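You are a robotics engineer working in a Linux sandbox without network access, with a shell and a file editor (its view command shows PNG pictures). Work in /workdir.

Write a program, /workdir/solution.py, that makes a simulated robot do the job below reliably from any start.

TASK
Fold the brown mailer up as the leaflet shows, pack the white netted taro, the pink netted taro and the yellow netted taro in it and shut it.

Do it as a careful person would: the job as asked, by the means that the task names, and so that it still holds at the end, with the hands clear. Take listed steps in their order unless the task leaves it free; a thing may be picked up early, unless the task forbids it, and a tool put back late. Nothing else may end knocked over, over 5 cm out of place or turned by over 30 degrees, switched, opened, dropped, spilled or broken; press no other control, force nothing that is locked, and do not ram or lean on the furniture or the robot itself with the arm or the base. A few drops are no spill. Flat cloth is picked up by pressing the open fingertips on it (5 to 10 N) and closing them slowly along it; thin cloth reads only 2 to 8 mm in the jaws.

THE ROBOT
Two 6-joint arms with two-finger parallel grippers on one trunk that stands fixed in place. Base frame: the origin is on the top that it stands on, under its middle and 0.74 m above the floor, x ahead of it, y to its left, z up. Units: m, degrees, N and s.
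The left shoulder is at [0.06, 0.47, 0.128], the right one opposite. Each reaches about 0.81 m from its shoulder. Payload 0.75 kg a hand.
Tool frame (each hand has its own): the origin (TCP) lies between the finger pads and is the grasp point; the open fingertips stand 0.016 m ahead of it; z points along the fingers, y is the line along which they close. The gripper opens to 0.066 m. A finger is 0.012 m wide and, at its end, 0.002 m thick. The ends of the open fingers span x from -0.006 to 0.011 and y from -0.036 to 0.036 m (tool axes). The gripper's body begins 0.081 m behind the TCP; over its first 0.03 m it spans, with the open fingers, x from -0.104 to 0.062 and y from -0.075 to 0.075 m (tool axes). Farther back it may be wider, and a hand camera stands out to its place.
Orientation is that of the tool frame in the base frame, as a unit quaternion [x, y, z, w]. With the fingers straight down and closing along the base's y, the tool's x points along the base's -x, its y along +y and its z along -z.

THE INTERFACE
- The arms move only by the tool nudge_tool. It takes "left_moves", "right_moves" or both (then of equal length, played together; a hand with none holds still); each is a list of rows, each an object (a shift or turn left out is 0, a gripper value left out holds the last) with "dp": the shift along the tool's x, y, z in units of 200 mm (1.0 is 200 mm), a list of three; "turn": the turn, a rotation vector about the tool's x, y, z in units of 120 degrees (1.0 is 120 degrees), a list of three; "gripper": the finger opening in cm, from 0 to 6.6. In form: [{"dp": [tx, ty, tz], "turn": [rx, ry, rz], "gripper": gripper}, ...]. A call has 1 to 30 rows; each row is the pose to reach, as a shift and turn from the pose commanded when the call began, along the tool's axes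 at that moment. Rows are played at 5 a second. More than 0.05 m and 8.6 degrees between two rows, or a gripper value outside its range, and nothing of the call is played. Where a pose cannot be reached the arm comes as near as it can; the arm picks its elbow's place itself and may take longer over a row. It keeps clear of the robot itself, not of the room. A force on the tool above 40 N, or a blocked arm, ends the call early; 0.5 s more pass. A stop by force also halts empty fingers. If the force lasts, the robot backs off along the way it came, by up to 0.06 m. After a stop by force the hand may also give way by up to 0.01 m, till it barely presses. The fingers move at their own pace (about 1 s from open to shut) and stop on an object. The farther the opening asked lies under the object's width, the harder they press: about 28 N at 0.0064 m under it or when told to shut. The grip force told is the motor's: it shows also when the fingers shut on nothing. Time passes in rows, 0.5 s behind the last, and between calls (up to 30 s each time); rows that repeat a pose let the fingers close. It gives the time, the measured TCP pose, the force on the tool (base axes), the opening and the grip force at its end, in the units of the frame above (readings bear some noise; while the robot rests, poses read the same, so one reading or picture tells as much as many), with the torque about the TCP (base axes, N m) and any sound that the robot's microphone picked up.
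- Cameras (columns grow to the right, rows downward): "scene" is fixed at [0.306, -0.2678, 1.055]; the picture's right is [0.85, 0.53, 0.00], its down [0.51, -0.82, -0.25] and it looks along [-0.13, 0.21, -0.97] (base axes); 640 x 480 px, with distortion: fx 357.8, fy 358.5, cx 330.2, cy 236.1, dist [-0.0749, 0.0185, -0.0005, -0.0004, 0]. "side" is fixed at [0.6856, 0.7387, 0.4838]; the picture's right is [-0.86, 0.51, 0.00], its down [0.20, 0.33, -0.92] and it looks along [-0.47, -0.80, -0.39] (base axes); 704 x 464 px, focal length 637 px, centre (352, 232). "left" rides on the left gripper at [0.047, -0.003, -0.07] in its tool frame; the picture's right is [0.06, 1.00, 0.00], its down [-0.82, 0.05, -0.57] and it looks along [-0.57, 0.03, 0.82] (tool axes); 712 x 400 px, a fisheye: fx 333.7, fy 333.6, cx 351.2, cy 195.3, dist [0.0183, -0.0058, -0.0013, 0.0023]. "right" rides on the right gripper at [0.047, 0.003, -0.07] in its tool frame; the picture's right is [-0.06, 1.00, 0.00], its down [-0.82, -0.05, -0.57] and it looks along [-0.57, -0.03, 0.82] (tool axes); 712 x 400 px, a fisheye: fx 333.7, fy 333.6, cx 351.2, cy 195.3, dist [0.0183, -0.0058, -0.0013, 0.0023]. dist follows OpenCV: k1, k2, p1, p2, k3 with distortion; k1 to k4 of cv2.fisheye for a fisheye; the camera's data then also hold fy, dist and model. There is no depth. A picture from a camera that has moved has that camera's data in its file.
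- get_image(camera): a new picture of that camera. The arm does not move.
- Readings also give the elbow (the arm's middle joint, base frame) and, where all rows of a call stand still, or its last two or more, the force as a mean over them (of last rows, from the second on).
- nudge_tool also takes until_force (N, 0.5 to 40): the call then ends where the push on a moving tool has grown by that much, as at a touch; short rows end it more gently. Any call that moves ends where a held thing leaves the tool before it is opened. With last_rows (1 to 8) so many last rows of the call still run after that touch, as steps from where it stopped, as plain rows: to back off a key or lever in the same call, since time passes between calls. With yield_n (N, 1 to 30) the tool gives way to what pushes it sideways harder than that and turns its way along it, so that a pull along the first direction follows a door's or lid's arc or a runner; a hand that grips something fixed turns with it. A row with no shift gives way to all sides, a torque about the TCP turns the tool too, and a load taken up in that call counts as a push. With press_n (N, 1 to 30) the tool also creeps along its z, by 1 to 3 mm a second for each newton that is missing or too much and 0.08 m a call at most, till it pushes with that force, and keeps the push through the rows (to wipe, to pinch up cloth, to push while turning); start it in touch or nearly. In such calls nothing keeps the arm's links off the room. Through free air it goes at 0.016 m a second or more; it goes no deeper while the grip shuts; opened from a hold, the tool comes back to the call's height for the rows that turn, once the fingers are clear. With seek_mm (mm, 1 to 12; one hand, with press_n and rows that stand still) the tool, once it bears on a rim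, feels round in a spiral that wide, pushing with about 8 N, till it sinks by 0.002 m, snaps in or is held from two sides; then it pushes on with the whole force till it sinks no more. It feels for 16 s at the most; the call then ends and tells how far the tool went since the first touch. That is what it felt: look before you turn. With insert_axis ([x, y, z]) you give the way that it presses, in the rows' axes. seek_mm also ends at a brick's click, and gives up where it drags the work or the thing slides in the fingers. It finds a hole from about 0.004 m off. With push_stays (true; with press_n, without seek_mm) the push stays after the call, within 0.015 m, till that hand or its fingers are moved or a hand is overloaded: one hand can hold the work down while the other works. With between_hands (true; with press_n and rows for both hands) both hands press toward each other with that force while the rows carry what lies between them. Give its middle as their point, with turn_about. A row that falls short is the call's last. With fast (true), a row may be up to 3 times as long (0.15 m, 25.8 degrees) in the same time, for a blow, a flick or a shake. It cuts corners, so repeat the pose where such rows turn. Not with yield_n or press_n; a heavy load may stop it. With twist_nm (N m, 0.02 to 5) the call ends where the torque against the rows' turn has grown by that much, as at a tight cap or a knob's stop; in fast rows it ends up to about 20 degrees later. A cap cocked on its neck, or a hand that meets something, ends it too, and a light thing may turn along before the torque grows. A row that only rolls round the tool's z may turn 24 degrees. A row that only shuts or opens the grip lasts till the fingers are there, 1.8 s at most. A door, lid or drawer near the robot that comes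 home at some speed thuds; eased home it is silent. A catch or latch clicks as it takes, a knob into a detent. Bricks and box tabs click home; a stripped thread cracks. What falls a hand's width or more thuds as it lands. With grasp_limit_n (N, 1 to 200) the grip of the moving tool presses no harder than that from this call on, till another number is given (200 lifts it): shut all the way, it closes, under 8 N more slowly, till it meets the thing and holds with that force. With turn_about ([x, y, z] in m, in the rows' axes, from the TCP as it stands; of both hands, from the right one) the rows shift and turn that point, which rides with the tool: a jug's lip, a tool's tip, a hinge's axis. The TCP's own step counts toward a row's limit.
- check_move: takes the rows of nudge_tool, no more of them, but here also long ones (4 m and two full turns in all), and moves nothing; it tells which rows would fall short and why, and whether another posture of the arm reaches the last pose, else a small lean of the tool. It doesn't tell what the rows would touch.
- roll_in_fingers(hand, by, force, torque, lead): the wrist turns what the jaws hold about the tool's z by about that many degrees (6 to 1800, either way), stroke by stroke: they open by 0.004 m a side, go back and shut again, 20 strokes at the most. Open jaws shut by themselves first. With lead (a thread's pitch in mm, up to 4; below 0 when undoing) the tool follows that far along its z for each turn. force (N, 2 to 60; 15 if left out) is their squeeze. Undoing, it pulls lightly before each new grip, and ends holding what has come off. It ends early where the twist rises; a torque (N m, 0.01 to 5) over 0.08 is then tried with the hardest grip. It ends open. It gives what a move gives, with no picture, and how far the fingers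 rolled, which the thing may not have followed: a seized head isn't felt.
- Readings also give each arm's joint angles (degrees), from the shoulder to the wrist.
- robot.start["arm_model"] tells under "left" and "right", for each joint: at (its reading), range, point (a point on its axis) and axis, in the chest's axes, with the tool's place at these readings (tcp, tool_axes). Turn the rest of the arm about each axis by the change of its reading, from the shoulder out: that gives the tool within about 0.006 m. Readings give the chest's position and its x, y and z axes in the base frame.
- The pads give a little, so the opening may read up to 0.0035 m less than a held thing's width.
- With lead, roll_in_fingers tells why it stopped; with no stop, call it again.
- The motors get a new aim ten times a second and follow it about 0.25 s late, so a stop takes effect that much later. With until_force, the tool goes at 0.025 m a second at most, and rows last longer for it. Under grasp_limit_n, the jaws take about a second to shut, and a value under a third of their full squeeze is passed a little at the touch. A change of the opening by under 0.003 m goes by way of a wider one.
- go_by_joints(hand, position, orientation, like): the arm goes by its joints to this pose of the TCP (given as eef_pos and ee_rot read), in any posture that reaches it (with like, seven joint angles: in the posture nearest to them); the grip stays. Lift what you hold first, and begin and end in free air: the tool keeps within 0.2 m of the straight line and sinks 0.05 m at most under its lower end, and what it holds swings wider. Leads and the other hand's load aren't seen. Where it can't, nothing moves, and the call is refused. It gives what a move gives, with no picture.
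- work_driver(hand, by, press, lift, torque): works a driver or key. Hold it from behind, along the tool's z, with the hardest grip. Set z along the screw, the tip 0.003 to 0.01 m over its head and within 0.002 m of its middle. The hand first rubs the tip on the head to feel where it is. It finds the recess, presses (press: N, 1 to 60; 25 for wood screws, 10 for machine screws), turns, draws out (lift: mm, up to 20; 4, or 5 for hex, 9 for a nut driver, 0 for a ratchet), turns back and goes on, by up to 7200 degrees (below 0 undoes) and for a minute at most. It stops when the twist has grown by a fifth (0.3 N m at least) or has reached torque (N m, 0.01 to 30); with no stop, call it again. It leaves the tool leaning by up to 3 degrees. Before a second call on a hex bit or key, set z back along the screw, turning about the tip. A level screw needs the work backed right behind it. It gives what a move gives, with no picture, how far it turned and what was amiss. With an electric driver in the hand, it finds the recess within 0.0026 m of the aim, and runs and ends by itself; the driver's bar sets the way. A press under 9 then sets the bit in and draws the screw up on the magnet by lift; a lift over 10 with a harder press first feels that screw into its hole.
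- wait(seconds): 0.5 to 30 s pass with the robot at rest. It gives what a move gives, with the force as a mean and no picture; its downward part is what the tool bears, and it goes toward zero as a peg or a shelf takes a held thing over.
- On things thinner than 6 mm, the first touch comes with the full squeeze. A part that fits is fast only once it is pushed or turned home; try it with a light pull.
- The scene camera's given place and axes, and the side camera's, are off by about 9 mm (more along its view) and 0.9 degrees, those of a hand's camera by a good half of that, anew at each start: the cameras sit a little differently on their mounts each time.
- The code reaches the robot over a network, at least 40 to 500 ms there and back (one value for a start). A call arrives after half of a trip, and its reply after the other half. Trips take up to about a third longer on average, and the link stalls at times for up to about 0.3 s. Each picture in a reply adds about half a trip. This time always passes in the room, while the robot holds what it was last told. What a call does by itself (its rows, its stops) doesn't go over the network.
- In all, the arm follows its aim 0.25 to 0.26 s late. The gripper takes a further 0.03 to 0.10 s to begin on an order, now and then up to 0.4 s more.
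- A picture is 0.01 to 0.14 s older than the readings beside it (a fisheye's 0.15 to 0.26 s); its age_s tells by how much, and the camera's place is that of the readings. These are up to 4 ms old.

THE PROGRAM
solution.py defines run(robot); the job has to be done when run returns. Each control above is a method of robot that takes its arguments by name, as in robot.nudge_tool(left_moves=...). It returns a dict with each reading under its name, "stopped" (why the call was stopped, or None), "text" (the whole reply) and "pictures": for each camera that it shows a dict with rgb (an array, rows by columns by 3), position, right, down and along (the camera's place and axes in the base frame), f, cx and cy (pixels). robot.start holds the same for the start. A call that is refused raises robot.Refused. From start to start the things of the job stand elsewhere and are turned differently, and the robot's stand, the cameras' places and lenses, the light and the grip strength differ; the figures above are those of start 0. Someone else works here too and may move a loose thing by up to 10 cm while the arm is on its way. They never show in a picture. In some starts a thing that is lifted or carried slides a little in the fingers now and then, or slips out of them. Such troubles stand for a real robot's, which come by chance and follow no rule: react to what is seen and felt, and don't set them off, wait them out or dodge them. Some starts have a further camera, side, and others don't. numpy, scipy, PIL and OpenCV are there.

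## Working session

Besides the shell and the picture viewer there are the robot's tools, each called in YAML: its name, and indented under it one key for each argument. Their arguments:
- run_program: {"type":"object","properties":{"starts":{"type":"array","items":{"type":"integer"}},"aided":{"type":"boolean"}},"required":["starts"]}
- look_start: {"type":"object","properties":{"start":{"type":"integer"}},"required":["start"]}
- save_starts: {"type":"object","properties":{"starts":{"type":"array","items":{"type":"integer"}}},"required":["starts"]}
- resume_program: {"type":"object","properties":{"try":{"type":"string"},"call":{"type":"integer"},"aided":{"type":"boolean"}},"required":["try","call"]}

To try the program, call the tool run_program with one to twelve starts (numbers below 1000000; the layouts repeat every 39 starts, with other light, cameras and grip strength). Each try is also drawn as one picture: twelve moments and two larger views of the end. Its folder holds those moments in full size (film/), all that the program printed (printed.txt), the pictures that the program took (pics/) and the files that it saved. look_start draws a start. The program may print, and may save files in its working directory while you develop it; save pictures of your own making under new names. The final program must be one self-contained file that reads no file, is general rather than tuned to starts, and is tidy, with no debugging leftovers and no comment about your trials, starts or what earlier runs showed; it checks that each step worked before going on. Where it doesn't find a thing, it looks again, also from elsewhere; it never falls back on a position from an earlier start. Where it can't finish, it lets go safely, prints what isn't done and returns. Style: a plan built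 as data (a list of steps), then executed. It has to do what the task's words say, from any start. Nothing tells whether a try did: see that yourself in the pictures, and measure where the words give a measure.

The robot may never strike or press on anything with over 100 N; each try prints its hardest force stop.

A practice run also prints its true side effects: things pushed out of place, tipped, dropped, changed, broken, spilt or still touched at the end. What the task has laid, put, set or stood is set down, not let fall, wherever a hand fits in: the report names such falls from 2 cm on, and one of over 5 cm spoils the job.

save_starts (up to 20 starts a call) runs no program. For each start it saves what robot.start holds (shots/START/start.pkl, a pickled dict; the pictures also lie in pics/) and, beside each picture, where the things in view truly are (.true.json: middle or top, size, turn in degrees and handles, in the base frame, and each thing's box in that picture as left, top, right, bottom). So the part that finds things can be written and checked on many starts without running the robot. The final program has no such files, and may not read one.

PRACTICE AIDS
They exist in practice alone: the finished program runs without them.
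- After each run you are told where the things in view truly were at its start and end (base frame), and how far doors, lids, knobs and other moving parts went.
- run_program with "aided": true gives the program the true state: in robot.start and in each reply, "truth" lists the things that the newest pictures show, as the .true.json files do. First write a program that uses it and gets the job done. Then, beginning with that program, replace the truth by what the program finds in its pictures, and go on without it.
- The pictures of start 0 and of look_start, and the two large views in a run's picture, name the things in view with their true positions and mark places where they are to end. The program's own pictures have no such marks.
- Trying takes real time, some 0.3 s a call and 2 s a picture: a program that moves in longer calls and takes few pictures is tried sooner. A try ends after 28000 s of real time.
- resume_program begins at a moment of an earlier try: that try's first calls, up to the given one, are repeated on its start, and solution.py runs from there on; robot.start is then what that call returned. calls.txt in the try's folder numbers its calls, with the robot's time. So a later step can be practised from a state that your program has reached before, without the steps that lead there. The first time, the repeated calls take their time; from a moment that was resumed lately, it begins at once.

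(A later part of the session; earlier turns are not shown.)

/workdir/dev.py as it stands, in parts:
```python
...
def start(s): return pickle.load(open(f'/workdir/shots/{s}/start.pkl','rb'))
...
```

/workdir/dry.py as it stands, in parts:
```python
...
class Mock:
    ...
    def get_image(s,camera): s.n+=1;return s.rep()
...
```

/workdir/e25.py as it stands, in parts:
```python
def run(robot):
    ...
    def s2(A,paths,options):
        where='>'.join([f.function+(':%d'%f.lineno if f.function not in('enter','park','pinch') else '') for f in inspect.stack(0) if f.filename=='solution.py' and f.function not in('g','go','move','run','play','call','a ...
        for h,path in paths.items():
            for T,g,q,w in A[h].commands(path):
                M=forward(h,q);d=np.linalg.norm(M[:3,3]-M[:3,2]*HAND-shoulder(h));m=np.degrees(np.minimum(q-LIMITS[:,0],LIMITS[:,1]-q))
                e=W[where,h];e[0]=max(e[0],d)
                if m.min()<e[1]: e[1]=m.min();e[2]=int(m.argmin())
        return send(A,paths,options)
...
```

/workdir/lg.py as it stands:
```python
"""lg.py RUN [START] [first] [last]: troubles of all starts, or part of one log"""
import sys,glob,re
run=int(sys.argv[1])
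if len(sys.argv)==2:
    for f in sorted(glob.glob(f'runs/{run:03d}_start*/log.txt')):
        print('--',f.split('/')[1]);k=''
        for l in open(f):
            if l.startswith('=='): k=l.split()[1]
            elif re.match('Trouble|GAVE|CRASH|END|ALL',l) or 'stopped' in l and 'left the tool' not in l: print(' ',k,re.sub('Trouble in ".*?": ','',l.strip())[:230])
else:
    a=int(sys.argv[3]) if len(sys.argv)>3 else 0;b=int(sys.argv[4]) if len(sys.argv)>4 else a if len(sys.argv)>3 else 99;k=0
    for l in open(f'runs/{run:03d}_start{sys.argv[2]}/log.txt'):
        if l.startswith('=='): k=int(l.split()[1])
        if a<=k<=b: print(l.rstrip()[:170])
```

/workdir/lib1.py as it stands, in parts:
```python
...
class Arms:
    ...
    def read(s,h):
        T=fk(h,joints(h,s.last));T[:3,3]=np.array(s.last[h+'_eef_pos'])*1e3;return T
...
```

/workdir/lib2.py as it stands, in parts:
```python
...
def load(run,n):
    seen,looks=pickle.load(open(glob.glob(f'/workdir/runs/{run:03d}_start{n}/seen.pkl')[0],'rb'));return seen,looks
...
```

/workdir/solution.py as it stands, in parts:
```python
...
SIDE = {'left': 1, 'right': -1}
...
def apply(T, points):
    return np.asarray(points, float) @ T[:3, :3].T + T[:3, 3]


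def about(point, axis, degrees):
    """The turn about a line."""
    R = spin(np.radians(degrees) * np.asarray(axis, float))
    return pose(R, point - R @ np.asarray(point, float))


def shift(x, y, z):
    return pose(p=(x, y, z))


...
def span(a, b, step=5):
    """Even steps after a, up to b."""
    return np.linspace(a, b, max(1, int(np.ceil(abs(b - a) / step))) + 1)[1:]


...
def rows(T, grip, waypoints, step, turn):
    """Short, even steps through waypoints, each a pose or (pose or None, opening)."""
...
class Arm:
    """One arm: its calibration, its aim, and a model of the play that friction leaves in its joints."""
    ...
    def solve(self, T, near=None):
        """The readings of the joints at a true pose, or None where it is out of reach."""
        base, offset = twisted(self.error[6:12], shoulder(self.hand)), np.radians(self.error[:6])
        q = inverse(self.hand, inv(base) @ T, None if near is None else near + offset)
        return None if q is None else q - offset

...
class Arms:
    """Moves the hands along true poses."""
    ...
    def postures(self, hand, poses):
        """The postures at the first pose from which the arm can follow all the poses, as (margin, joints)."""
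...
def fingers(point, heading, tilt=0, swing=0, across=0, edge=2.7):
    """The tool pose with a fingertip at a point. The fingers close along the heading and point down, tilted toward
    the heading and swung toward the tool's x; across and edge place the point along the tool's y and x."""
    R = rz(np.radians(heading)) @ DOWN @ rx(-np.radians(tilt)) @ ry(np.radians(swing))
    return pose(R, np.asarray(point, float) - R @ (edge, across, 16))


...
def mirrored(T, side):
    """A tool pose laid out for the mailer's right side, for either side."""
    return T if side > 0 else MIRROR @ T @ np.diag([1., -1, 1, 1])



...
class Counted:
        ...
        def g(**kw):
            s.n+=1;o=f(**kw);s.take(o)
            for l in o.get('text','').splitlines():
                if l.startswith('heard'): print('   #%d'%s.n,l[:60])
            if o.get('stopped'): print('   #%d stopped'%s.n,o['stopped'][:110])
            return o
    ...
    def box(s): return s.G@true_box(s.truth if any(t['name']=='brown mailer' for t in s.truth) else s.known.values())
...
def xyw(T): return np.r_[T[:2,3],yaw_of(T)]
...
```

```bash
cd /workdir && cat devkit.py; cat mo2.py; ls runs/057_start16 runs/057_start16/pics | head -30; tail -5 runs/057_start16/calls.txt
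```

```text
# ================================================================ development aids
import pickle, base64, time, sys, traceback
KEY={'front wall':'front','back wall':'back','lid':'lid','tuck flap':'tuck',**{f'{w} {a}':(b,s) for w,s in(('right',1),('left',-1)) for a,b in (('front ear','front ear'),('back ear','back ear'),('outer wall','outer'),('wall top','top'),('inner wall','inner'),('lid wing','wing'))}}
def short(k): return k if isinstance(k,str) else ''.join(w[0] for w in k[0].split())+'-+'[k[1]>0]
DRY=False;TRUTH=False;VAR={}
class Counted:
    def __init__(s,r,n=0): s.r=r;s.n=n;s.start=r.start;s.Refused=r.Refused;s.known={};s.prev={};s.G=np.eye(4);s.take(r.start)
    def take(s,o):
        if o.get('truth'): s.truth=o['truth'];s.known.update({t['name']:t for t in s.truth})
    def __getattr__(s,k):
        f=getattr(s.r,k)
        def g(**kw):
            s.n+=1;o=f(**kw);s.take(o)
            for l in o.get('text','').splitlines():
                if l.startswith('heard'): print('   #%d'%s.n,l[:60])
            if o.get('stopped'): print('   #%d stopped'%s.n,o['stopped'][:110])
            return o
        return g
    def box(s): return s.G@true_box(s.truth if any(t['name']=='brown mailer' for t in s.truth) else s.known.values())
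    def fold(s): return {KEY[n[13:]]:t['now'] for n,t in s.known.items() if n[13:] in KEY}
    def taros(s): return {k:s.G@T for k,T in true_taros(s.known.values()).items()}
def true_box(truth):
    F={'front wall':(0,-56.5),'back wall':(0,56.5),'left outer wall':(-98.3,0),'right outer wall':(98.3,0)};a=[];b=[];y=None
    for t in truth:
        if t['name']=='brown mailer': y=np.radians(t['yaw']);a.append(0);b.append(complex(*t['centre'][:2])*1e3)
        elif t['name'][13:] in F: a.append(complex(*F[t['name'][13:]]));b.append(complex(*t['pivot'][:2])*1e3)
    a=np.array(a);b=np.array(b);r=((b-b.mean())*np.conj(a-a.mean())).sum()+(np.exp(1j*y)*4000 if y is not None else 0);r/=abs(r);c=b.mean()-r*a.mean()
    return pose(rz(np.angle(r)),[c.real,c.imag,0])
def true_taros(truth): return {t['name'].split()[0]:flat(t['centre'][0]*1e3,t['centre'][1]*1e3,t['yaw']) for t in truth if t['name'].endswith('netted taro') and 'goal' not in t['name']}
def xyw(T): return np.r_[T[:2,3],yaw_of(T)]
def fm(v,d=0): return '('+' '.join(f'{x:.{d}f}' for x in v)+')'
def show(tag,J,hs=()):
    R=J.robot;A=J.arms;o=[]
    if R.known:
        o.append('d'+fm(xyw(inv(J.box)@R.box())));t=R.known['brown mailer']['tilt'];o+=[f't{t}']*(t>0)
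        for k,v in R.fold().items():
            if abs(v-R.prev.get(k,0))>2.5: R.prev[k]=v;o.append(f'{short(k)}={v:.0f}')
    for h in hs:
        P=[2.7,0,16];e=apply(inv(J.box)@A[h].true(),P)-apply(inv(J.box)@A[h].aim,P)
        o.append(f'|e{fm(e)} F{fm(J.box[:3,:3].T@A.force(h))} g{A.opening(h):.0f}')
    print(f"[{tag} #{R.n}]",' '.join(o))
def _trace(J,tag,*hs):
    if DRY: return
    if J.robot.known: J.arms.call('get_image',camera='scene')
    show(tag,J,hs)
def _note(J,c,score,T):
    e=xyw(inv(J.robot.taros()[c])@T) if c in J.robot.taros() else np.zeros(3);e[2]=wrap(e[2],180);print(f'   {c} {score:.2f} err{fm(e)}')
Job.trace=_trace;Job.note=_note
_look,_survey,_view=Job.look,Job.survey,Job.view
def _survey2(J):
    R=J.robot
    if DRY: J.jump_home();J.box=R.box();J.edge=356;J.scene=np.eye(4);return
    _survey(J)
    if R.known: R.G=J.box@inv(R.box())
    print('survey',fm(xyw(J.box)),'edge',J.edge,'gauge',fm(xyw(R.G),1))
def _view2(J,c):
    if DRY: return J
    v=_view(J,c);R=J.robot;J.seen.append(dict(n=R.n,camera=c,T=v.T.copy(),doubt=v.doubt,lens={k:x for k,x in v.lens.items() if k!='rgb'},png=cv2.imencode('.png',v.lens['rgb'])[1],taros=R.taros()));return v
def _look2(J,*creases,**kw):
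    R=J.robot
    if DRY: return
    guess=J.box,dict(J.fold);k=len(J.seen)
    try: _look(J,*creases,**kw)
    finally:
        B,F=(R.box(),R.fold()) if R.known else (None,None);J.looks.append(dict(n=R.n,views=list(range(k,len(J.seen))),guess=guess,creases=creases,locked=set(J.locked),box=B,fold=F,got=(J.box,dict(J.fold))))
    if not R.known: print(f'[look #{R.n}]',fm(xyw(J.box)),' '.join(f'{short(k)}={J.fold[k]:.0f}' for k in creases));return
    show('look '+fm(xyw(B))+''.join(f' !{short(k)}{J.fold.get(k,0)-F[k]:+.0f}' for k in F if abs(J.fold.get(k,0)-F[k])>(3 if k in('front','back','lid') else 7)),J)
    if TRUTH: J.box,J.fold=B,{**J.fold,**F}
Job.survey=_survey2;Job.look=_look2;Job.view=_view2;Job.seen=[];Job.looks=[];Job.last=None
_find_taro=find_taro
def find_taro(view,colour,near=None,within=150):
    if not DRY: return _find_taro(view,colour,near,within)
    T=view.taros.get(colour,view.robot.taros()[colour])
    return 1,T if within==150 else flat(*near,0)
_flat=Job.flap_lies_flat
Job.flap_lies_flat=lambda J,h: not DRY and _flat(J,h)
def mark(name,J):
    A=J.arms
    pickle.dump(dict(n=J.robot.n,arm={h:A[h].__dict__ for h in HANDS},reply={k:v for k,v in A.reply.items() if k!='pictures'},R={k:getattr(J.robot,k) for k in('G','known','prev')},
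        job={k:v for k,v in J.__dict__.items() if k not in('robot','arms')}),open(f'mark_{name}.pkl','wb'))
def begin(robot):
    S=pickle.loads(base64.b64decode(STATE)) if 'STATE' in globals() else None
    J=Job.last=Job(Counted(robot,S['n'] if S else 0))
    if S:
        J.__dict__.update(S['job']);J.robot.__dict__.update(S['R'])
        for h in HANDS: J.arms[h].__dict__.update(S['arm'][h])
    return J
def play(J,first=0,last=99):
    out=sys.stdout
    if not DRY: sys.stdout=open('log.txt','w',buffering=1)
    try:
        for k,step in list(enumerate(PLAN))[first:last+1]:
            print('==',k,step.what)
            def act(*a):
                try: getattr(Job,step.act.__name__.strip('_2'))(*a)
                except Exception as e: print('EXC',repr(e)[:60],[f'{f.name}:{f.lineno}' for f in traceback.extract_tb(e.__traceback__)][1:5],file=sys.stderr if DRY else sys.stdout);DRY or show('exc',J,HANDS);raise
            if not carry_out(J,step._replace(act=act)): print('GAVE UP',k,file=sys.stderr if DRY else sys.stdout);break
            mark(k,J)
        else: print('ALL DONE')
    except Exception as e:
        print('CRASH',repr(e)[:200],[f'{f.name}:{f.lineno}' for f in traceback.extract_tb(e.__traceback__)][1:6],file=sys.stderr if DRY else sys.stdout)
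    if J.robot.known and not DRY: print('END',{short(k):round(v) for k,v in J.robot.fold().items()},[fm(xyw(inv(J.robot.box())@T)) for T in J.robot.taros().values()])
    sys.stdout=out;pickle.dump((J.seen,J.looks),open('seen.pkl','wb'))
def pick_var(robot,options):
    VAR.update(options[int(abs(robot.start['left_eef_pos'][0])*1e4)%len(options)]);print(VAR)
import sys,cv2,numpy as np
# mo2.py RUN START cols name... ; name[:x,y,w,h]
d=f'/workdir/runs/{int(sys.argv[1]):03d}_start{sys.argv[2]}/pics/';cols=int(sys.argv[3]);W=min(760,1900//cols);H=int(W*.7);ims=[]
for n in sys.argv[4:]:
    n,*c=n.split(':');im=cv2.imread(d+n+'.png')
    if c: x,y,w,h=map(int,c[0].split(','));im=im[y:y+h,x:x+w]
    k=min(W/im.shape[1],H/im.shape[0]);im=cv2.resize(im,None,fx=k,fy=k,interpolation=cv2.INTER_CUBIC)
    o=np.zeros((H,W,3),np.uint8);o[:im.shape[0],:im.shape[1]]=im[:H,:W];cv2.putText(o,n,(5,20),0,.6,(0,255,255),2);ims.append(o)
while len(ims)%cols: ims.append(np.zeros((H,W,3),np.uint8))
cv2.imwrite('/workdir/v/a.png',np.vstack([np.hstack(ims[i:i+cols]) for i in range(0,len(ims),cols)]))
runs/057_start16:
calls.txt
film
film.png
log.txt
mark_0.pkl
mark_1.pkl
mark_10.pkl
mark_11.pkl
mark_12.pkl
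mark_13.pkl
mark_14.pkl
mark_15.pkl
mark_16.pkl
mark_17.pkl
mark_18.pkl
mark_19.pkl
mark_2.pkl
mark_20.pkl
mark_21.pkl
mark_22.pkl
mark_23.pkl
mark_24.pkl
mark_25.pkl
mark_26.pkl
mark_27.pkl
mark_3.pkl
mark_4.pkl
mark_5.pkl
mark_6.pkl
1387 2449.7 s get_image
1388 2451.3 s wait
1389 2451.5 s get_image
1390 2453.1 s wait
1391 2453.3 s get_image
```

```bash
cd /workdir && ls runs/057_start10/pics | awk -F_ '$1+0>=0' | sed -n '1,400p' | tr '\n' ' ' | cut -c1-200; echo; sed -n '430,460p' runs/057_start10/calls.txt; sed -n '1236,1250p' runs/057_start16/calls.txt; cat model.py
```

```text
000_left.json 000_left.png 000_right.json 000_right.png 000_scene.json 000_scene.png 000_side.json 000_side.png 005_scene.json 005_scene.png 008_left.json 008_left.png 012_left.json 012_left.png 016_l

430 773.0 s nudge_tool
431 774.6 s nudge_tool
432 775.6 s nudge_tool
433 777.3 s nudge_tool
434 778.5 s wait
435 778.8 s get_image
436 780.3 s wait
437 780.6 s get_image
438 787.0 s nudge_tool
439 788.9 s nudge_tool
440 790.4 s nudge_tool
441 791.7 s nudge_tool
442 792.6 s nudge_tool
443 793.7 s nudge_tool
444 795.7 s nudge_tool
445 796.0 s get_image
446 798.1 s nudge_tool
447 801.7 s nudge_tool
448 802.0 s get_image
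449 803.5 s wait
450 803.8 s get_image
451 810.2 s nudge_tool
452 811.2 s nudge_tool
453 812.2 s nudge_tool
454 813.2 s nudge_tool
455 822.0 s wait
456 822.2 s get_image
457 824.1 s nudge_tool
458 825.8 s nudge_tool
459 826.1 s check_move
460 827.7 s nudge_tool
1236 2181.2 s nudge_tool
1237 2182.2 s nudge_tool
1238 2183.5 s wait
1239 2183.7 s get_image
1240 2185.3 s wait
1241 2185.5 s get_image
1242 2190.6 s go_by_joints
1243 2192.0 s nudge_tool
1244 2193.6 s nudge_tool
1245 2193.8 s check_move
1246 2195.4 s nudge_tool
1247 2195.7 s check_move
1248 2196.6 s nudge_tool
1249 2203.5 s nudge_tool
1250 2204.5 s nudge_tool


# ---------------------------------------------------------------- the mailer
# Its frame has u toward the left arm, v toward the lid and z up. Panels are laid out on the flat blank.

def both(half):
    return half + [(-u, v) for u, v in half[::-1]]


def sided(name, parent, hinge, outline):
    """A panel and its mirror image."""
    return {(name, s): (parent if isinstance(parent, str) else (parent[0], s), (hinge * s, 0, 1.5), (0, -s, 0),
                        [(u * s, v) for u, v in outline][::s]) for s in (1, -1)}


EAR = [(95, 59), (143, 59), (147.8, 64.5), (147.8, 101.2), (123, 115.4), (95, 117.3)]
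PANELS = {      # name: parent, a point of the crease, its axis, outline (anticlockwise)
    'floor': (None, None, None, both([(98.3, -56.5), (98.3, 56.5)])),
    'front': ('floor', (0, -56.5, 1.5), (-1, 0, 0), both([(3.5, -109), (8.5, -114), (10, -119), (95, -119), (95, -56.5)])),
    'back': ('floor', (0, 56.5, 1.5), (1, 0, 0), both([(95, 56.5), (95, 119.7)])),
    'lid': ('back', (0, 119.7, 1.5), (1, 0, 0), both([(87, 119.7), (87, 230)])),
    'tuck': ('lid', (0, 230, 1.5), (1, 0, 0), both([(82.4, 230), (82.4, 267), (79.4, 277), (72, 284.1), (62, 287)])),
    **sided('front ear', 'front', 95, [(u, -v) for u, v in EAR[::-1]]),
    **sided('back ear', 'back', 95, EAR),
    **sided('wing', 'lid', 87, [(87, 122), (100, 125.5), (111.8, 132.3), (121.7, 141.3), (131.5, 153.4), (141.5, 168.7),
                                (141.5, 204), (89, 223), (87, 223)]),
    **sided('outer', 'floor', 98.3, [(98.3, -57.6), (161.2, -57.6), (161.2, 57.6), (98.3, 57.6)]),
    **sided('top', ('outer',), 161.2, [(161.2, -53.7), (168.2, -53.4), (168.2, 53.4), (161.2, 53.7)]),
    **sided('inner', ('top',), 168.2, [(168.2, -53.4), (229.6, -50.3), (229.6, -39.5), (232.1, -38), (232.1, -19.5),
                                       (229.6, -18.5), (229.6, 18.5), (232.1, 19.5), (232.1, 38), (229.6, 39.5),
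                                       (229.6, 50.3), (168.2, 53.4)]),
}


def panel_poses(fold):
    """For the angles of the creases, what takes each panel from the flat blank to its place."""
    out = {}
    for name, (parent, point, axis, _) in PANELS.items():
        out[name] = out[parent] @ about(point, axis, fold.get(name, 0)) if parent else np.eye(4)
    return out
```

```bash
cd /workdir && ls runs/057_start10/pics | grep -E '^4[3-6].*png' | tr '\n' ' '; ls runs/057_start112/pics | grep -E '^4[6-7].*png' | tr '\n' ' ';  ls runs/057_start16/pics | grep -E '^12[3-5].*png' | tr '\n' ' '; python mo2.py 57 10 3 437_right 448_scene:130,40,340,280 450_right 456_scene:130,40,340,280 457_scene:130,40,340,280 457_right 2>&1 | tail -1
```

```text
431_right.png 447_scene.png 458_scene.png 460_left.png 462_right.png 471_scene.png 1238_scene.png 1240_right.png 1249_scene.png AttributeError: 'NoneType' object has no attribute 'shape'
```

```bash
cd /workdir && ls runs/057_start10/pics | grep png | tr '\n' ' ' ; echo; grep -c get_image runs/057_start10/calls.txt; grep get_image runs/057_start10/calls.txt | awk '{print $1}' | tr '\n' ' '
```

```text
000_left.png 000_right.png 000_scene.png 000_side.png 005_scene.png 008_left.png 012_left.png 016_left.png 019_left.png 023_left.png 027_left.png 030_left.png 034_left.png 038_left.png 044_right.png 048_right.png 051_right.png 055_right.png 059_right.png 062_right.png 066_right.png 070_right.png 074_right.png 079_scene.png 084_scene.png 086_left.png 088_right.png 091_scene.png 093_scene.png 095_left.png 097_right.png 100_scene.png 1015_scene.png 1017_left.png 1019_right.png 1024_scene.png 1026_scene.png 1028_left.png 102_scene.png 1035_scene.png 104_left.png 106_right.png 1071_scene.png 1074_scene.png 1084_scene.png 1086_left.png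 1088_right.png 109_scene.png 111_scene.png 113_left.png 115_right.png 118_scene.png 122_right.png 127_right.png 133_scene.png 141_scene.png 145_right.png 151_scene.png 153_left.png 155_right.png 157_scene.png 161_right.png 166_right.png 171_scene.png 180_scene.png 184_right.png 190_scene.png 192_left.png 194_right.png 204_scene.png 215_scene.png 217_left.png 219_right.png 228_scene.png 238_scene.png 240_left.png 242_right.png 259_scene.png 268_scene.png 270_left.png 272_right.png 284_scene.png 293_scene.png 302_scene.png 316_scene.png 325_scene.png 327_left.png 329_right.png 339_scene.png 341_left.png 349_scene.png 360_scene.png 362_left.png 364_right.png 374_scene.png 376_right.png 384_scene.png 395_scene.png 397_left.png 399_right.png 416_scene.png 427_scene.png 429_left.png 431_right.png 447_scene.png 458_scene.png 460_left.png 462_right.png 472_scene.png 474_right.png 482_scene.png 485_scene.png 487_right.png 493_scene.png 512_scene.png 514_left.png 516_right.png 532_scene.png 534_left.png 536_right.png 546_scene.png 548_right.png 556_scene.png 559_scene.png 561_right.png 568_scene.png 571_scene.png 573_scene.png 576_scene.png 579_scene.png 582_scene.png 585_scene.png 588_scene.png 594_scene.png 597_scene.png 600_scene.png 603_scene.png 606_scene.png 610_scene.png 616_scene.png 618_right.png 630_scene.png 642_scene.png 655_scene.png 657_left.png 659_right.png 666_scene.png 668_left.png 673_scene.png 676_scene.png 678_left.png 682_scene.png 685_scene.png 687_scene.png 690_scene.png 693_scene.png 696_scene.png 699_scene.png 702_scene.png 708_scene.png 712_scene.png 718_scene.png 720_left.png 731_scene.png 743_scene.png 756_scene.png 758_left.png 760_right.png 762_scene.png 766_right.png 770_right.png 777_scene.png 780_scene.png 782_left.png 790_scene.png 794_right.png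 800_scene.png 802_left.png 804_right.png 806_scene.png 810_right.png 814_right.png 819_scene.png 822_scene.png 824_left.png 830_scene.png 834_right.png 840_scene.png 842_left.png 844_right.png 846_scene.png 851_left.png 856_left.png 861_scene.png 864_scene.png 866_right.png 874_scene.png 878_left.png 884_scene.png 886_left.png 888_right.png 898_scene.png 900_right.png 909_scene.png 920_scene.png 922_left.png 924_right.png 934_scene.png 936_left.png 943_scene.png 954_scene.png 956_left.png 958_right.png 972_scene.png 974_left.png 976_right.png 987_scene.png 995_scene.png 997_left.png 999_right.png 
216
4 7 10 13 16 19 22 25 28 31 36 39 42 45 48 51 54 57 60 64 68 70 72 74 76 78 80 82 84 86 88 90 92 94 96 98 102 106 111 118 122 127 129 131 133 137 141 146 154 158 163 165 167 176 186 188 190 198 207 209 211 226 235 237 239 250 259 268 281 290 292 294 304 306 314 325 327 329 339 341 349 360 362 364 380 391 393 395 410 421 423 425 435 437 445 448 450 456 475 477 479 495 497 499 509 511 519 522 524 531 534 536 539 542 545 548 551 557 560 563 566 569 573 579 581 593 605 618 620 622 629 631 636 639 641 645 648 650 653 656 659 662 665 671 675 681 683 694 706 719 721 723 725 729 733 740 743 745 753 757 763 765 767 769 773 777 782 785 787 793 797 803 805 807 809 814 819 824 827 829 837 841 847 849 851 861 863 872 883 885 887 897 899 906 917 919 921 935 937 939 950 958 960 962 978 980 982 987 989 991 998 1034 1037 1047 1049 1051 
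```

```bash
cd /workdir && python mo2.py 57 10 3 474_right 482_scene:130,40,340,280 485_scene:130,40,340,280 487_right 493_scene:130,40,340,280 568_scene:130,40,340,280
```

```text
(no output)
```

View /workdir/v/a.png

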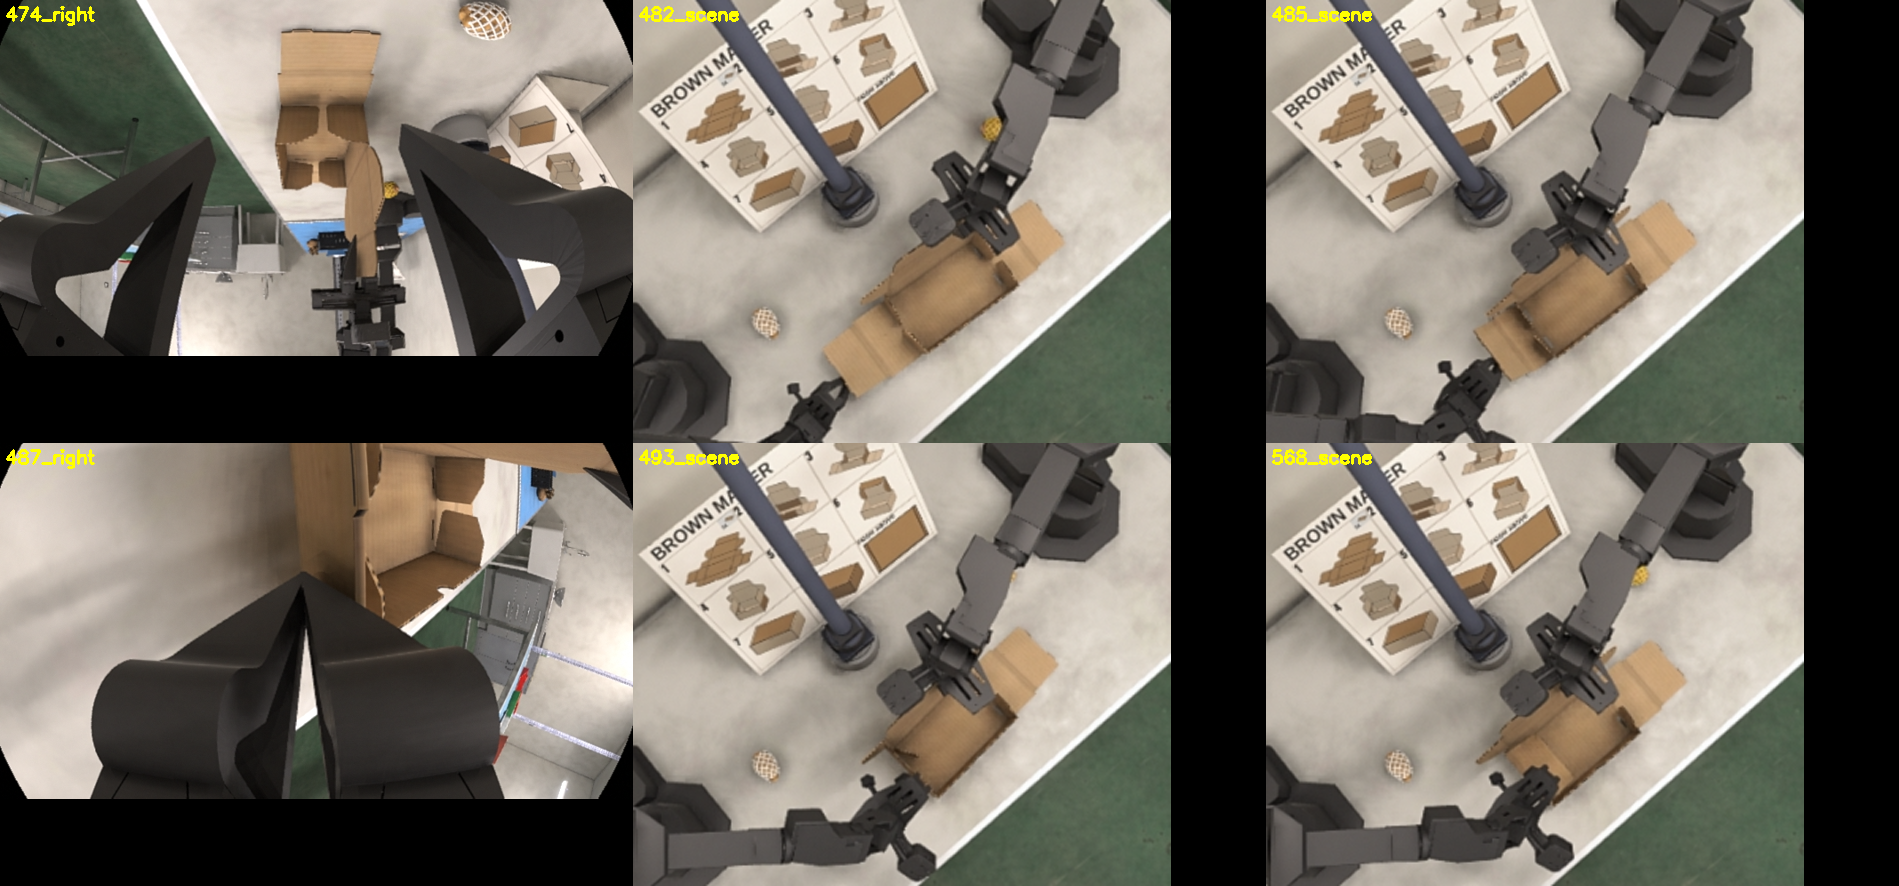

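```bash
cd /workdir && cat > t48.py <<'EOF'
import pickle,sys,numpy as np,glob
src=open('solution.py').read();g={};exec(src,g);globals().update({k:v for k,v in g.items() if not k.startswith('__')})
for d in sorted(glob.glob('runs/057_*')):
  for hand,mk in (('right',23),('left',24)):
    S=pickle.load(open(f'{d}/mark_{mk-1}.pkl','rb'))
    a=Arm.__new__(Arm);a.__dict__.update(S['arm'][hand]);box=S['job']['box']
    A=Arms.__new__(Arms);A.arm={hand:a}
    def tip(angle,gap=3.5):
        radius=np.interp(angle,(0,50,100,150),(42,54,46,42))
        point=apply(about((87,56.5,0),(0,0,-1),angle),(87+radius,56.5+gap,130))
        return box@mirrored(fingers(point,90-np.interp(angle,(60,150),(0,25)),0,65),SIDE[hand])
    first=tip(0,22);push=[tip(x) for x in span(-10,161,10)]
    poses=[first@shift(0,0,-60),first]+push
    print(d[-8:],hand,'box',np.round(xyw(box)),'from home',[round(m) for m,q in A.postures(hand,[a.aim]+poses)],[ (round(m),np.round(np.degrees(q)).astype(int).tolist()) for m,q in A.postures(hand,poses)])
    if d.endswith('16') and hand=='left':
        m,q=max(A.postures(hand,poses),key=lambda w:w[0])
        for T,_ in rows(poses[0],0,poses,20,6):
            q=a.solve(T,q);print('    ',np.round(np.degrees(q)),np.round(T[:3,3]))
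EOF
OMP_NUM_THREADS=1 timeout 200 python t48.py; python - <<'EOF'
import json,glob
for n in sorted(glob.glob('/workdir/runs/057_start16/pics/12[5-9]*.png'))+sorted(glob.glob('/workdir/runs/057_start16/pics/13[0-2]*.png')): print(n.split('/')[-1],end=' ')
EOF
```

```text
_start10 right box [246.   7.  89.] from home [-143, 21] [(23, [44, -30, 65, 92, 42, 62]), (23, [44, -30, 65, -88, -42, -118])]
_start10 left box [239.  10.  89.] from home [21, -74] [(21, [-38, -34, 67, -83, 49, -69]), (21, [-38, -34, 67, 97, -49, 111])]
start108 right box [253.   2.  91.] from home [23, -71] [(23, [39, -29, 65, 86, 45, 66]), (23, [39, -29, 65, -94, -45, -114])]
start108 left box [248.   4.  91.] from home [-138, 20] [(21, [-40, -34, 67, -90, 43, -68]), (21, [-40, -34, 67, 90, -43, 112])]
start112 right box [243.   8.  86.] from home [-150, 20] [(21, [56, -34, 67, 94, 29, 65]), (21, [56, -34, 67, -86, -29, -115])]
start112 left box [236.   9.  86.] from home [22, -67] [(22, [-33, -30, 66, -82, 54, -62]), (22, [-33, -30, 66, 98, -54, 118])]
_start12 right box [249.  -3.  91.] from home [23, -71] [(23, [38, -30, 65, 86, 46, 66]), (23, [38, -30, 65, -94, -46, -114])]
_start12 left box [245.  -2.  91.] from home [-140, 21] [(22, [-43, -32, 66, -89, 40, -66]), (22, [-43, -32, 66, 91, -40, 114])]
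_start16 right box [255.  -1.  91.] from home [24, -71] [(24, [35, -29, 64, 88, 49, 66]), (24, [35, -29, 64, -92, -49, -114])]
_start16 left box [254.   2.  91.] from home [-138, 21] [(22, [-39, -31, 66, -89, 45, -66]), (22, [-39, -31, 66, 91, -45, 114])]
     [-39. -31.  66. -89.  45. -66.] [172. 199. 160.]
     [-44. -27.  65. -97.  41. -60.] [172. 181. 151.]
     [ -48.  -22.   64. -105.   38.  -53.] [173. 163. 143.]
     [ -52.  -17.   62. -112.   37.  -47.] [173. 145. 134.]
     [ -48.  -15.   60. -108.   40.  -48.] [191. 145. 134.]
     [ -46.  -14.   59. -106.   41.  -49.] [198. 148. 134.]
     [ -44.  -13.   58. -105.   42.  -49.] [206. 149. 134.]
     [ -42.  -12.   57. -103.   43.  -49.] [215. 148. 134.]
     [ -41.  -10.   56. -102.   44.  -50.] [223. 147. 134.]
     [ -40.   -9.   54. -102.   45.  -50.] [232. 143. 134.]
     [ -41.   -7.   53. -102.   45.  -50.] [237. 136. 134.]
     [ -41.   -5.   50. -100.   46.  -51.] [241. 128. 134.]
     [-41.  -3.  47. -97.  48. -52.] [244. 120. 134.]
     [-41.  -1.  45. -95.  49. -53.] [245. 112. 134.]
     [-41.   1.  42. -93.  51. -54.] [245. 104. 134.]
     [-41.   3.  40. -91.  53. -54.] [244.  96. 134.]
     [-42.   5.  38. -89.  54. -55.] [243.  89. 134.]
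     [-42.   6.  35. -87.  56. -56.] [240.  82. 134.]
     [-43.   8.  34. -85.  57. -56.] [236.  76. 134.]
     [-44.   9.  32. -84.  59. -57.] [231.  71. 134.]
     [-44.  10.  31. -83.  60. -57.] [226.  67. 134.]
     [-45.   9.  31. -83.  59. -57.] [220.  64. 134.]
7_start3 right box [253.   1.  89.] from home [-134, 21] [(22, [39, -31, 66, 86, 46, 69]), (22, [39, -31, 66, -94, -46, -111])]
7_start3 left box [249.   1.  89.] from home [22, -68] [(22, [-38, -31, 66, -89, 44, -63]), (22, [-38, -31, 66, 91, -44, 117])]
7_start6 right box [243.   2.  92.] from home [23, -71] [(23, [35, -30, 65, 89, 52, 66]), (23, [35, -30, 65, -91, -52, -114])]
7_start6 left box [234.   6.  92.] from home [-141, 18] [(18, [-47, -39, 70, -91, 37, -73]), (18, [-47, -39, 70, 89, -37, 107])]
7_start9 right box [251.  -1.  90.] from home [-138, 21] [(23, [38, -30, 65, 90, 44, 65]), (23, [38, -30, 65, -90, -44, -115])]
7_start9 left box [247.  -2.  90.] from home [22, -72] [(22, [-41, -32, 66, -87, 40, -67]), (22, [-41, -32, 66, 93, -40, 113])]
1260_scene.png 1262_left.png 1264_right.png 126_right.png 1273_scene.png 1275_left.png 1295_scene.png 1297_left.png 1299_right.png 1309_scene.png 1311_left.png 1320_scene.png 
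```

```bash
cd /workdir && ls runs | grep -E '^05[56]'; cat runs/055*/printed.txt | head -60; cat runs/054_start110/printed.txt; grep -n -B1 -A4 go_by_joints runs/054_start110/calls.txt | tail -80 | head -5; cat mk.py
```

```text
055_start110
056_start112
clock: 1208.0
left_eef_pos: [0.1822, 0.0238, 0.1776]
left_ee_rot: [0.702, 0.701, -0.047, 0.118]
left_ft_force: [1.0, 0.5, 11.9]
left_wrist_torque: [0.22, 0.02, -0.03]
left_opening: 0.0019
left_gripper_force: 33.8
left_joint angles: [75.6, 11.0, 0.0, 86.8, -2.4, 67.9, -14.0]
left_elbow: [0.0882, 0.3586, 0.4124]
right_eef_pos: [0.1643, -0.1972, 0.1524]
right_ee_rot: [0.587, 0.621, 0.356, -0.378]
right_ft_force: [3.8, 1.0, 0.7]
right_wrist_torque: [-0.01, -0.09, 0.14]
right_opening: 0.0659
right_gripper_force: 0.1
right_joint angles: [39.9, -29.2, 0.0, 154.7, 84.5, 45.7, 66.0]
right_elbow: [-0.0123, -0.5326, 0.4185]
chest position: [0.0, -0.0001, 0.1281]
chest axes: [[1.0, 0.0, 0.0001], [0.0, 1.0, 0.0], [-0.0001, 0.0, 1.0]]
clock: 1209.5
left_eef_pos: [0.1821, 0.0238, 0.1776]
left_ee_rot: [0.702, 0.701, -0.047, 0.118]
left_ft_force: [2.2, 0.0, 11.9]
left_mean force: [1.44, -0.08, 11.71]
left_wrist_torque: [0.18, 0.03, 0.0]
left_opening: 0.0019
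left_gripper_force: 32.8
left_joint angles: [75.6, 11.0, 0.0, 86.8, -2.4, 67.9, -14.0]
left_elbow: [0.0882, 0.3586, 0.4124]
right_eef_pos: [0.1639, -0.1974, 0.1517]
right_ee_rot: [0.588, 0.621, 0.354, -0.378]
right_ft_force: [3.7, 0.9, -0.5]
right_mean force: [3.57, 1.12, 0.28]
right_wrist_torque: [-0.02, -0.06, 0.08]
right_opening: 0.0659
right_gripper_force: 0.0
right_joint angles: [39.9, -29.2, 0.0, 154.9, 84.6, 45.7, 66.1]
right_elbow: [-0.0123, -0.5326, 0.4185]
chest position: [0.0, -0.0001, 0.1281]
chest axes: [[1.0, 0.0, 0.0001], [0.0, 1.0, 0.0], [-0.0001, 0.0, 1.0]]
Trouble in "pack the white taro": the right arm cannot reach [301. -23.  98.]
Trouble in "fold in the right wing of the lid": a move was stopped: a hand is held back
The mailer is folded, packed and shut.
777-777 1216.3 s check_move
778-778 1217.7 s nudge_tool
--
780-780 1218.8 s nudge_tool
781:781 1221.6 s go_by_joints
"""mk.py exp.py [RUN MARK [START]]: builds solution.py, embedding a saved state"""
import sys,glob,base64,pickle,os,subprocess
parts=[p for p in ('core.py','model.py','see.py','steps.py','plan.py','devkit.py') if os.path.exists(p)]
src=''.join(open(p).read() for p in parts);n='6'
if len(sys.argv)>3:
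    run=sorted(glob.glob(f'runs/{int(sys.argv[2]):03d}_start'+(sys.argv[4] if len(sys.argv)>4 else '*')))[0];b=open(f'{run}/mark_{sys.argv[3]}.pkl','rb').read()
    src+=f"STATE={base64.b64encode(b)!r}\n";print('resume',run.split('/')[1],'call',pickle.loads(b)['n'])
open('solution.py','w').write(src+open(sys.argv[1]).read())
```

```bash
cd /workdir && grep -h -E "fold_wing" runs/0*/log.txt | sort | uniq -c | sort -rn | head; grep -l "fold_wing" runs/0*/log.txt; echo; grep -c "== 24" runs/05*/log.txt runs/04*/log.txt | grep -c ':1'; python mo2.py 57 16 3 1273_scene:130,40,340,280 1275_left 1295_scene:130,40,340,280 1297_left; ls runs/057_start16/film
```

```text
      4 EXC Failed('the left hand did not get hold of the card') ['fold_wing:1239', 'hold_lid:871', 'pinch:831', 'grip_card:836']
      1 EXC Failed('a move was stopped: stopped in row 2 (left hand): th ['fold_wing:1428', 'go:299']
      1 EXC Failed('a move was stopped: a hand is held back') ['fold_wing:1344', 'go:297']
runs/044_start16/log.txt
runs/051_start2/log.txt
runs/057_start16/log.txt

47
00_0s.png
01_1274s.png
02_1580s.png
03_1666s.png
04_1803s.png
05_1940s.png
06_2048s.png
07_2141s.png
08_2236s.png
09_2323s.png
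10_2374s.png
11_2454s.png
```

```bash
cd /workdir && cp solution.py dev57.py && cat > e27.py <<'EOF'
def run(robot):
    print(robot.start['text'])
    for c in ('scene','left','side'):
        try: robot.get_image(camera=c)
        except robot.Refused: pass
EOF
cp e27.py solution.py; python lg.py 51 2 23 24
```

```text
== 23 bend the tuck flap
[tuck #896] d(1 13 -1) lid=10 tuck=89 |e(2 -2 -2) F(-1 -0 2) g2
[look (232 -5 89) !o++40 !i++33 !t++29 #908] d(0 -1 -0) lid=2 tuck=51
== 24 shut the lid
[look (244 -0 89) !o++40 !i++33 !t++29 #925] d(-0 -1 -0)
[over #932] d(4 -25 -2) fe+=87 o+=52 lid=14 i+=69 t+=51 w+=82 tuck=118 |e(5 6 9) F(-5 4 4) g52
   #933 stopped stopped in row 3 (right hand): the held thing left the tool; the commanded pose is now the measured one
[backed #937] d(8 -54 4) fe+=85 lid=-2 i+=62 t+=55 tuck=69 |e(-1 -0 -0) F(5 2 2) g0
[bend6 #959] d(2 -67 -3) front=88 fe+=97 o+=57 lid=23 i+=98 t+=21 be+=95 w+=76 tuck=130 |e(4 5 4) F(7 2 37) g45
[bend7 #964] d(-3 -69 -3) fe+=100 i+=95 t+=25 w+=72 tuck=121 |e(-2 -2 0) F(11 -6 28) g48
   #966 stopped stopped in row 1 (right hand): the force on the tool passed its limit at 44 N (the readings are from after the
EXC Failed('a move was stopped: stopped in row 1 (right hand): t ['shut:1403', 'settle:318', 'go:297']
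Trouble in "shut the lid": a move was stopped: stopped in row 1 (right hand): the force on the tool passed its limit at 44 N (the readings are from after the stop); the c
```

resume_program:
  try: "057_start16"
  call: 1243
  aided: true

```text
start 16: the program ran to its end; ended at 2190 s after 3 calls; force stops 1, the hardest at 40 N; side effects: taro box lid is still touched; picture: runs/058_start16/film.png
truly, at the start (base frame, m): brown mailer middle [0.17, -0.066, 0.002], turned 78.0 degrees; white netted taro middle [0.219, -0.407, 0.017], turned 147.0 degrees; brown mailer inside top [0.166, -0.065, 0.003], turned 78.0 degrees; pink netted taro middle [0.005, -0.288, 0.017], turned 165.0 degrees; yellow netted taro middle [0.016, 0.196, 0.018], turned -164.0 degrees; brown mailer left front ear middle [0.23, -0.201, 0.002], turned to -0.0 degrees (shut 90.0, open 0.0); brown mailer left inner wall middle [0.129, -0.261, 0.002], turned to 0.0 degrees (shut 90.0, open 0.0); brown mailer left wall top middle [0.136, -0.227, 0.002], turned to 0.0 degrees (shut 90.0, open 0.0); brown mailer left outer wall middle [0.143, -0.193, 0.002], turned to -0.0 degrees (shut 90.0, open 0.0)
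truly, at the end (base frame, m): brown mailer middle [0.252, 0.003, 0.002], turned 91.0 degrees; white netted taro middle [0.257, -0.053, 0.02], turned 179.0 degrees; brown mailer inside top [0.248, 0.003, 0.003], turned 91.0 degrees; pink netted taro middle [0.234, 0.006, 0.02], turned 177.0 degrees; yellow netted taro middle [0.257, 0.05, 0.021], turned 179.0 degrees; brown mailer tuck flap middle [0.19, 0.002, 0.202], turned to 0.0 degrees (shut 90.0, open 0.0); brown mailer right lid wing middle [0.19, 0.112, 0.12], turned to 0.7 degrees (shut 90.0, open 0.0); brown mailer lid middle [0.192, 0.002, 0.119], turned to 1.0 degrees (shut 90.0, open 0.0); brown mailer left lid wing middle [0.218, -0.087, 0.12], turned to 85.4 degrees (shut 90.0, open 0.0); brown mailer right wall top middle [0.25, 0.098, 0.065], turned to 90.8 degrees (shut 90.0, open 0.0); brown mailer right back ear middle [0.217, 0.097, 0.033], turned to 89.5 degrees (shut 90.0, open 0.0); brown mailer left wall top middle [0.255, -0.092, 0.065], turned to 80.7 degrees (shut 90.0, open 0.0); brown mailer right outer wall middle [0.25, 0.102, 0.033], turned to 89.5 degrees (shut 90.0, open 0.0); brown mailer back wall middle [0.195, 0.002, 0.033], turned to 87.7 degrees (shut 90.0, open 0.0); brown mailer right inner wall middle [0.25, 0.095, 0.033], turned to 88.5 degrees (shut 90.0, open 0.0); brown mailer left back ear middle [0.222, -0.093, 0.033], turned to 89.5 degrees (shut 90.0, open 0.0)
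truly, parts that move: brown mailer left front ear turns from 90 (shut) to 0 (open) degrees: -0 at the start, -20.4 to 133.4 on the way, 89.5 at the end; brown mailer left inner wall turns from 90 (shut) to 0 (open) degrees: 0 at the start, 0 to 109.3 on the way, 98.6 at the end; brown mailer left wall top turns from 90 (shut) to 0 (open) degrees: 0 at the start, 0 to 82.6 on the way, 80.7 at the end; brown mailer left outer wall turns from 90 (shut) to 0 (open) degrees: -0 at the start, -0.2 to 90.4 on the way, 89.6 at the end; brown mailer right inner wall turns from 90 (shut) to 0 (open) degrees: 0 at the start, -0.1 to 105.6 on the way, 88.5 at the end; brown mailer right wall top turns from 90 (shut) to 0 (open) degrees: 0 at the start, 0 to 93.8 on the way, 90.8 at the end; brown mailer right outer wall turns from 90 (shut) to 0 (open) degrees: -0 at the start, -0 to 90.5 on the way, 89.5 at the end; brown mailer right back ear turns from 90 (shut) to 0 (open) degrees: 0 at the start, -32.7 to 143.6 on the way, 89.5 at the end
clock: 2189.2
left_eef_pos: [0.1713, 0.1575, 0.1447]
left_ee_rot: [0.6, -0.589, 0.383, 0.382]
left_ft_force: [1.4, -4.7, -1.1]
left_wrist_torque: [0.01, -0.09, 0.11]
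left_opening: 0.0313
left_gripper_force: 0.1
left_joint angles: [50.0, -20.9, 0.0, 153.2, 106.0, 36.9, 51.8]
left_elbow: [0.0275, 0.5095, 0.432]
right_eef_pos: [0.1904, -0.0358, 0.1786]
right_ee_rot: [-0.694, 0.713, 0.074, 0.072]
right_ft_force: [0.5, -0.6, 1.4]
right_wrist_torque: [0.07, 0.1, 0.08]
right_opening: 0.0018
right_gripper_force: 32.5
right_joint angles: [71.7, 11.2, 0.0, 85.9, 3.8, 71.7, -17.7]
right_elbow: [0.0958, -0.3594, 0.4098]
left joints allow a turn about the tool's z of: [220.0, -120.0]
chest position: [-0.0, 0.0001, 0.128]
chest axes: [[1.0, 0.0, 0.0], [0.0, 1.0, 0.0], [0.0, 0.0, 1.0]]
stops so far: 1, the hardest at 40 N
stopped in row 2 (left hand): the force on the tool passed its limit at 40 N (the readings are from after the stop); the commanded pose is now the measured one
```

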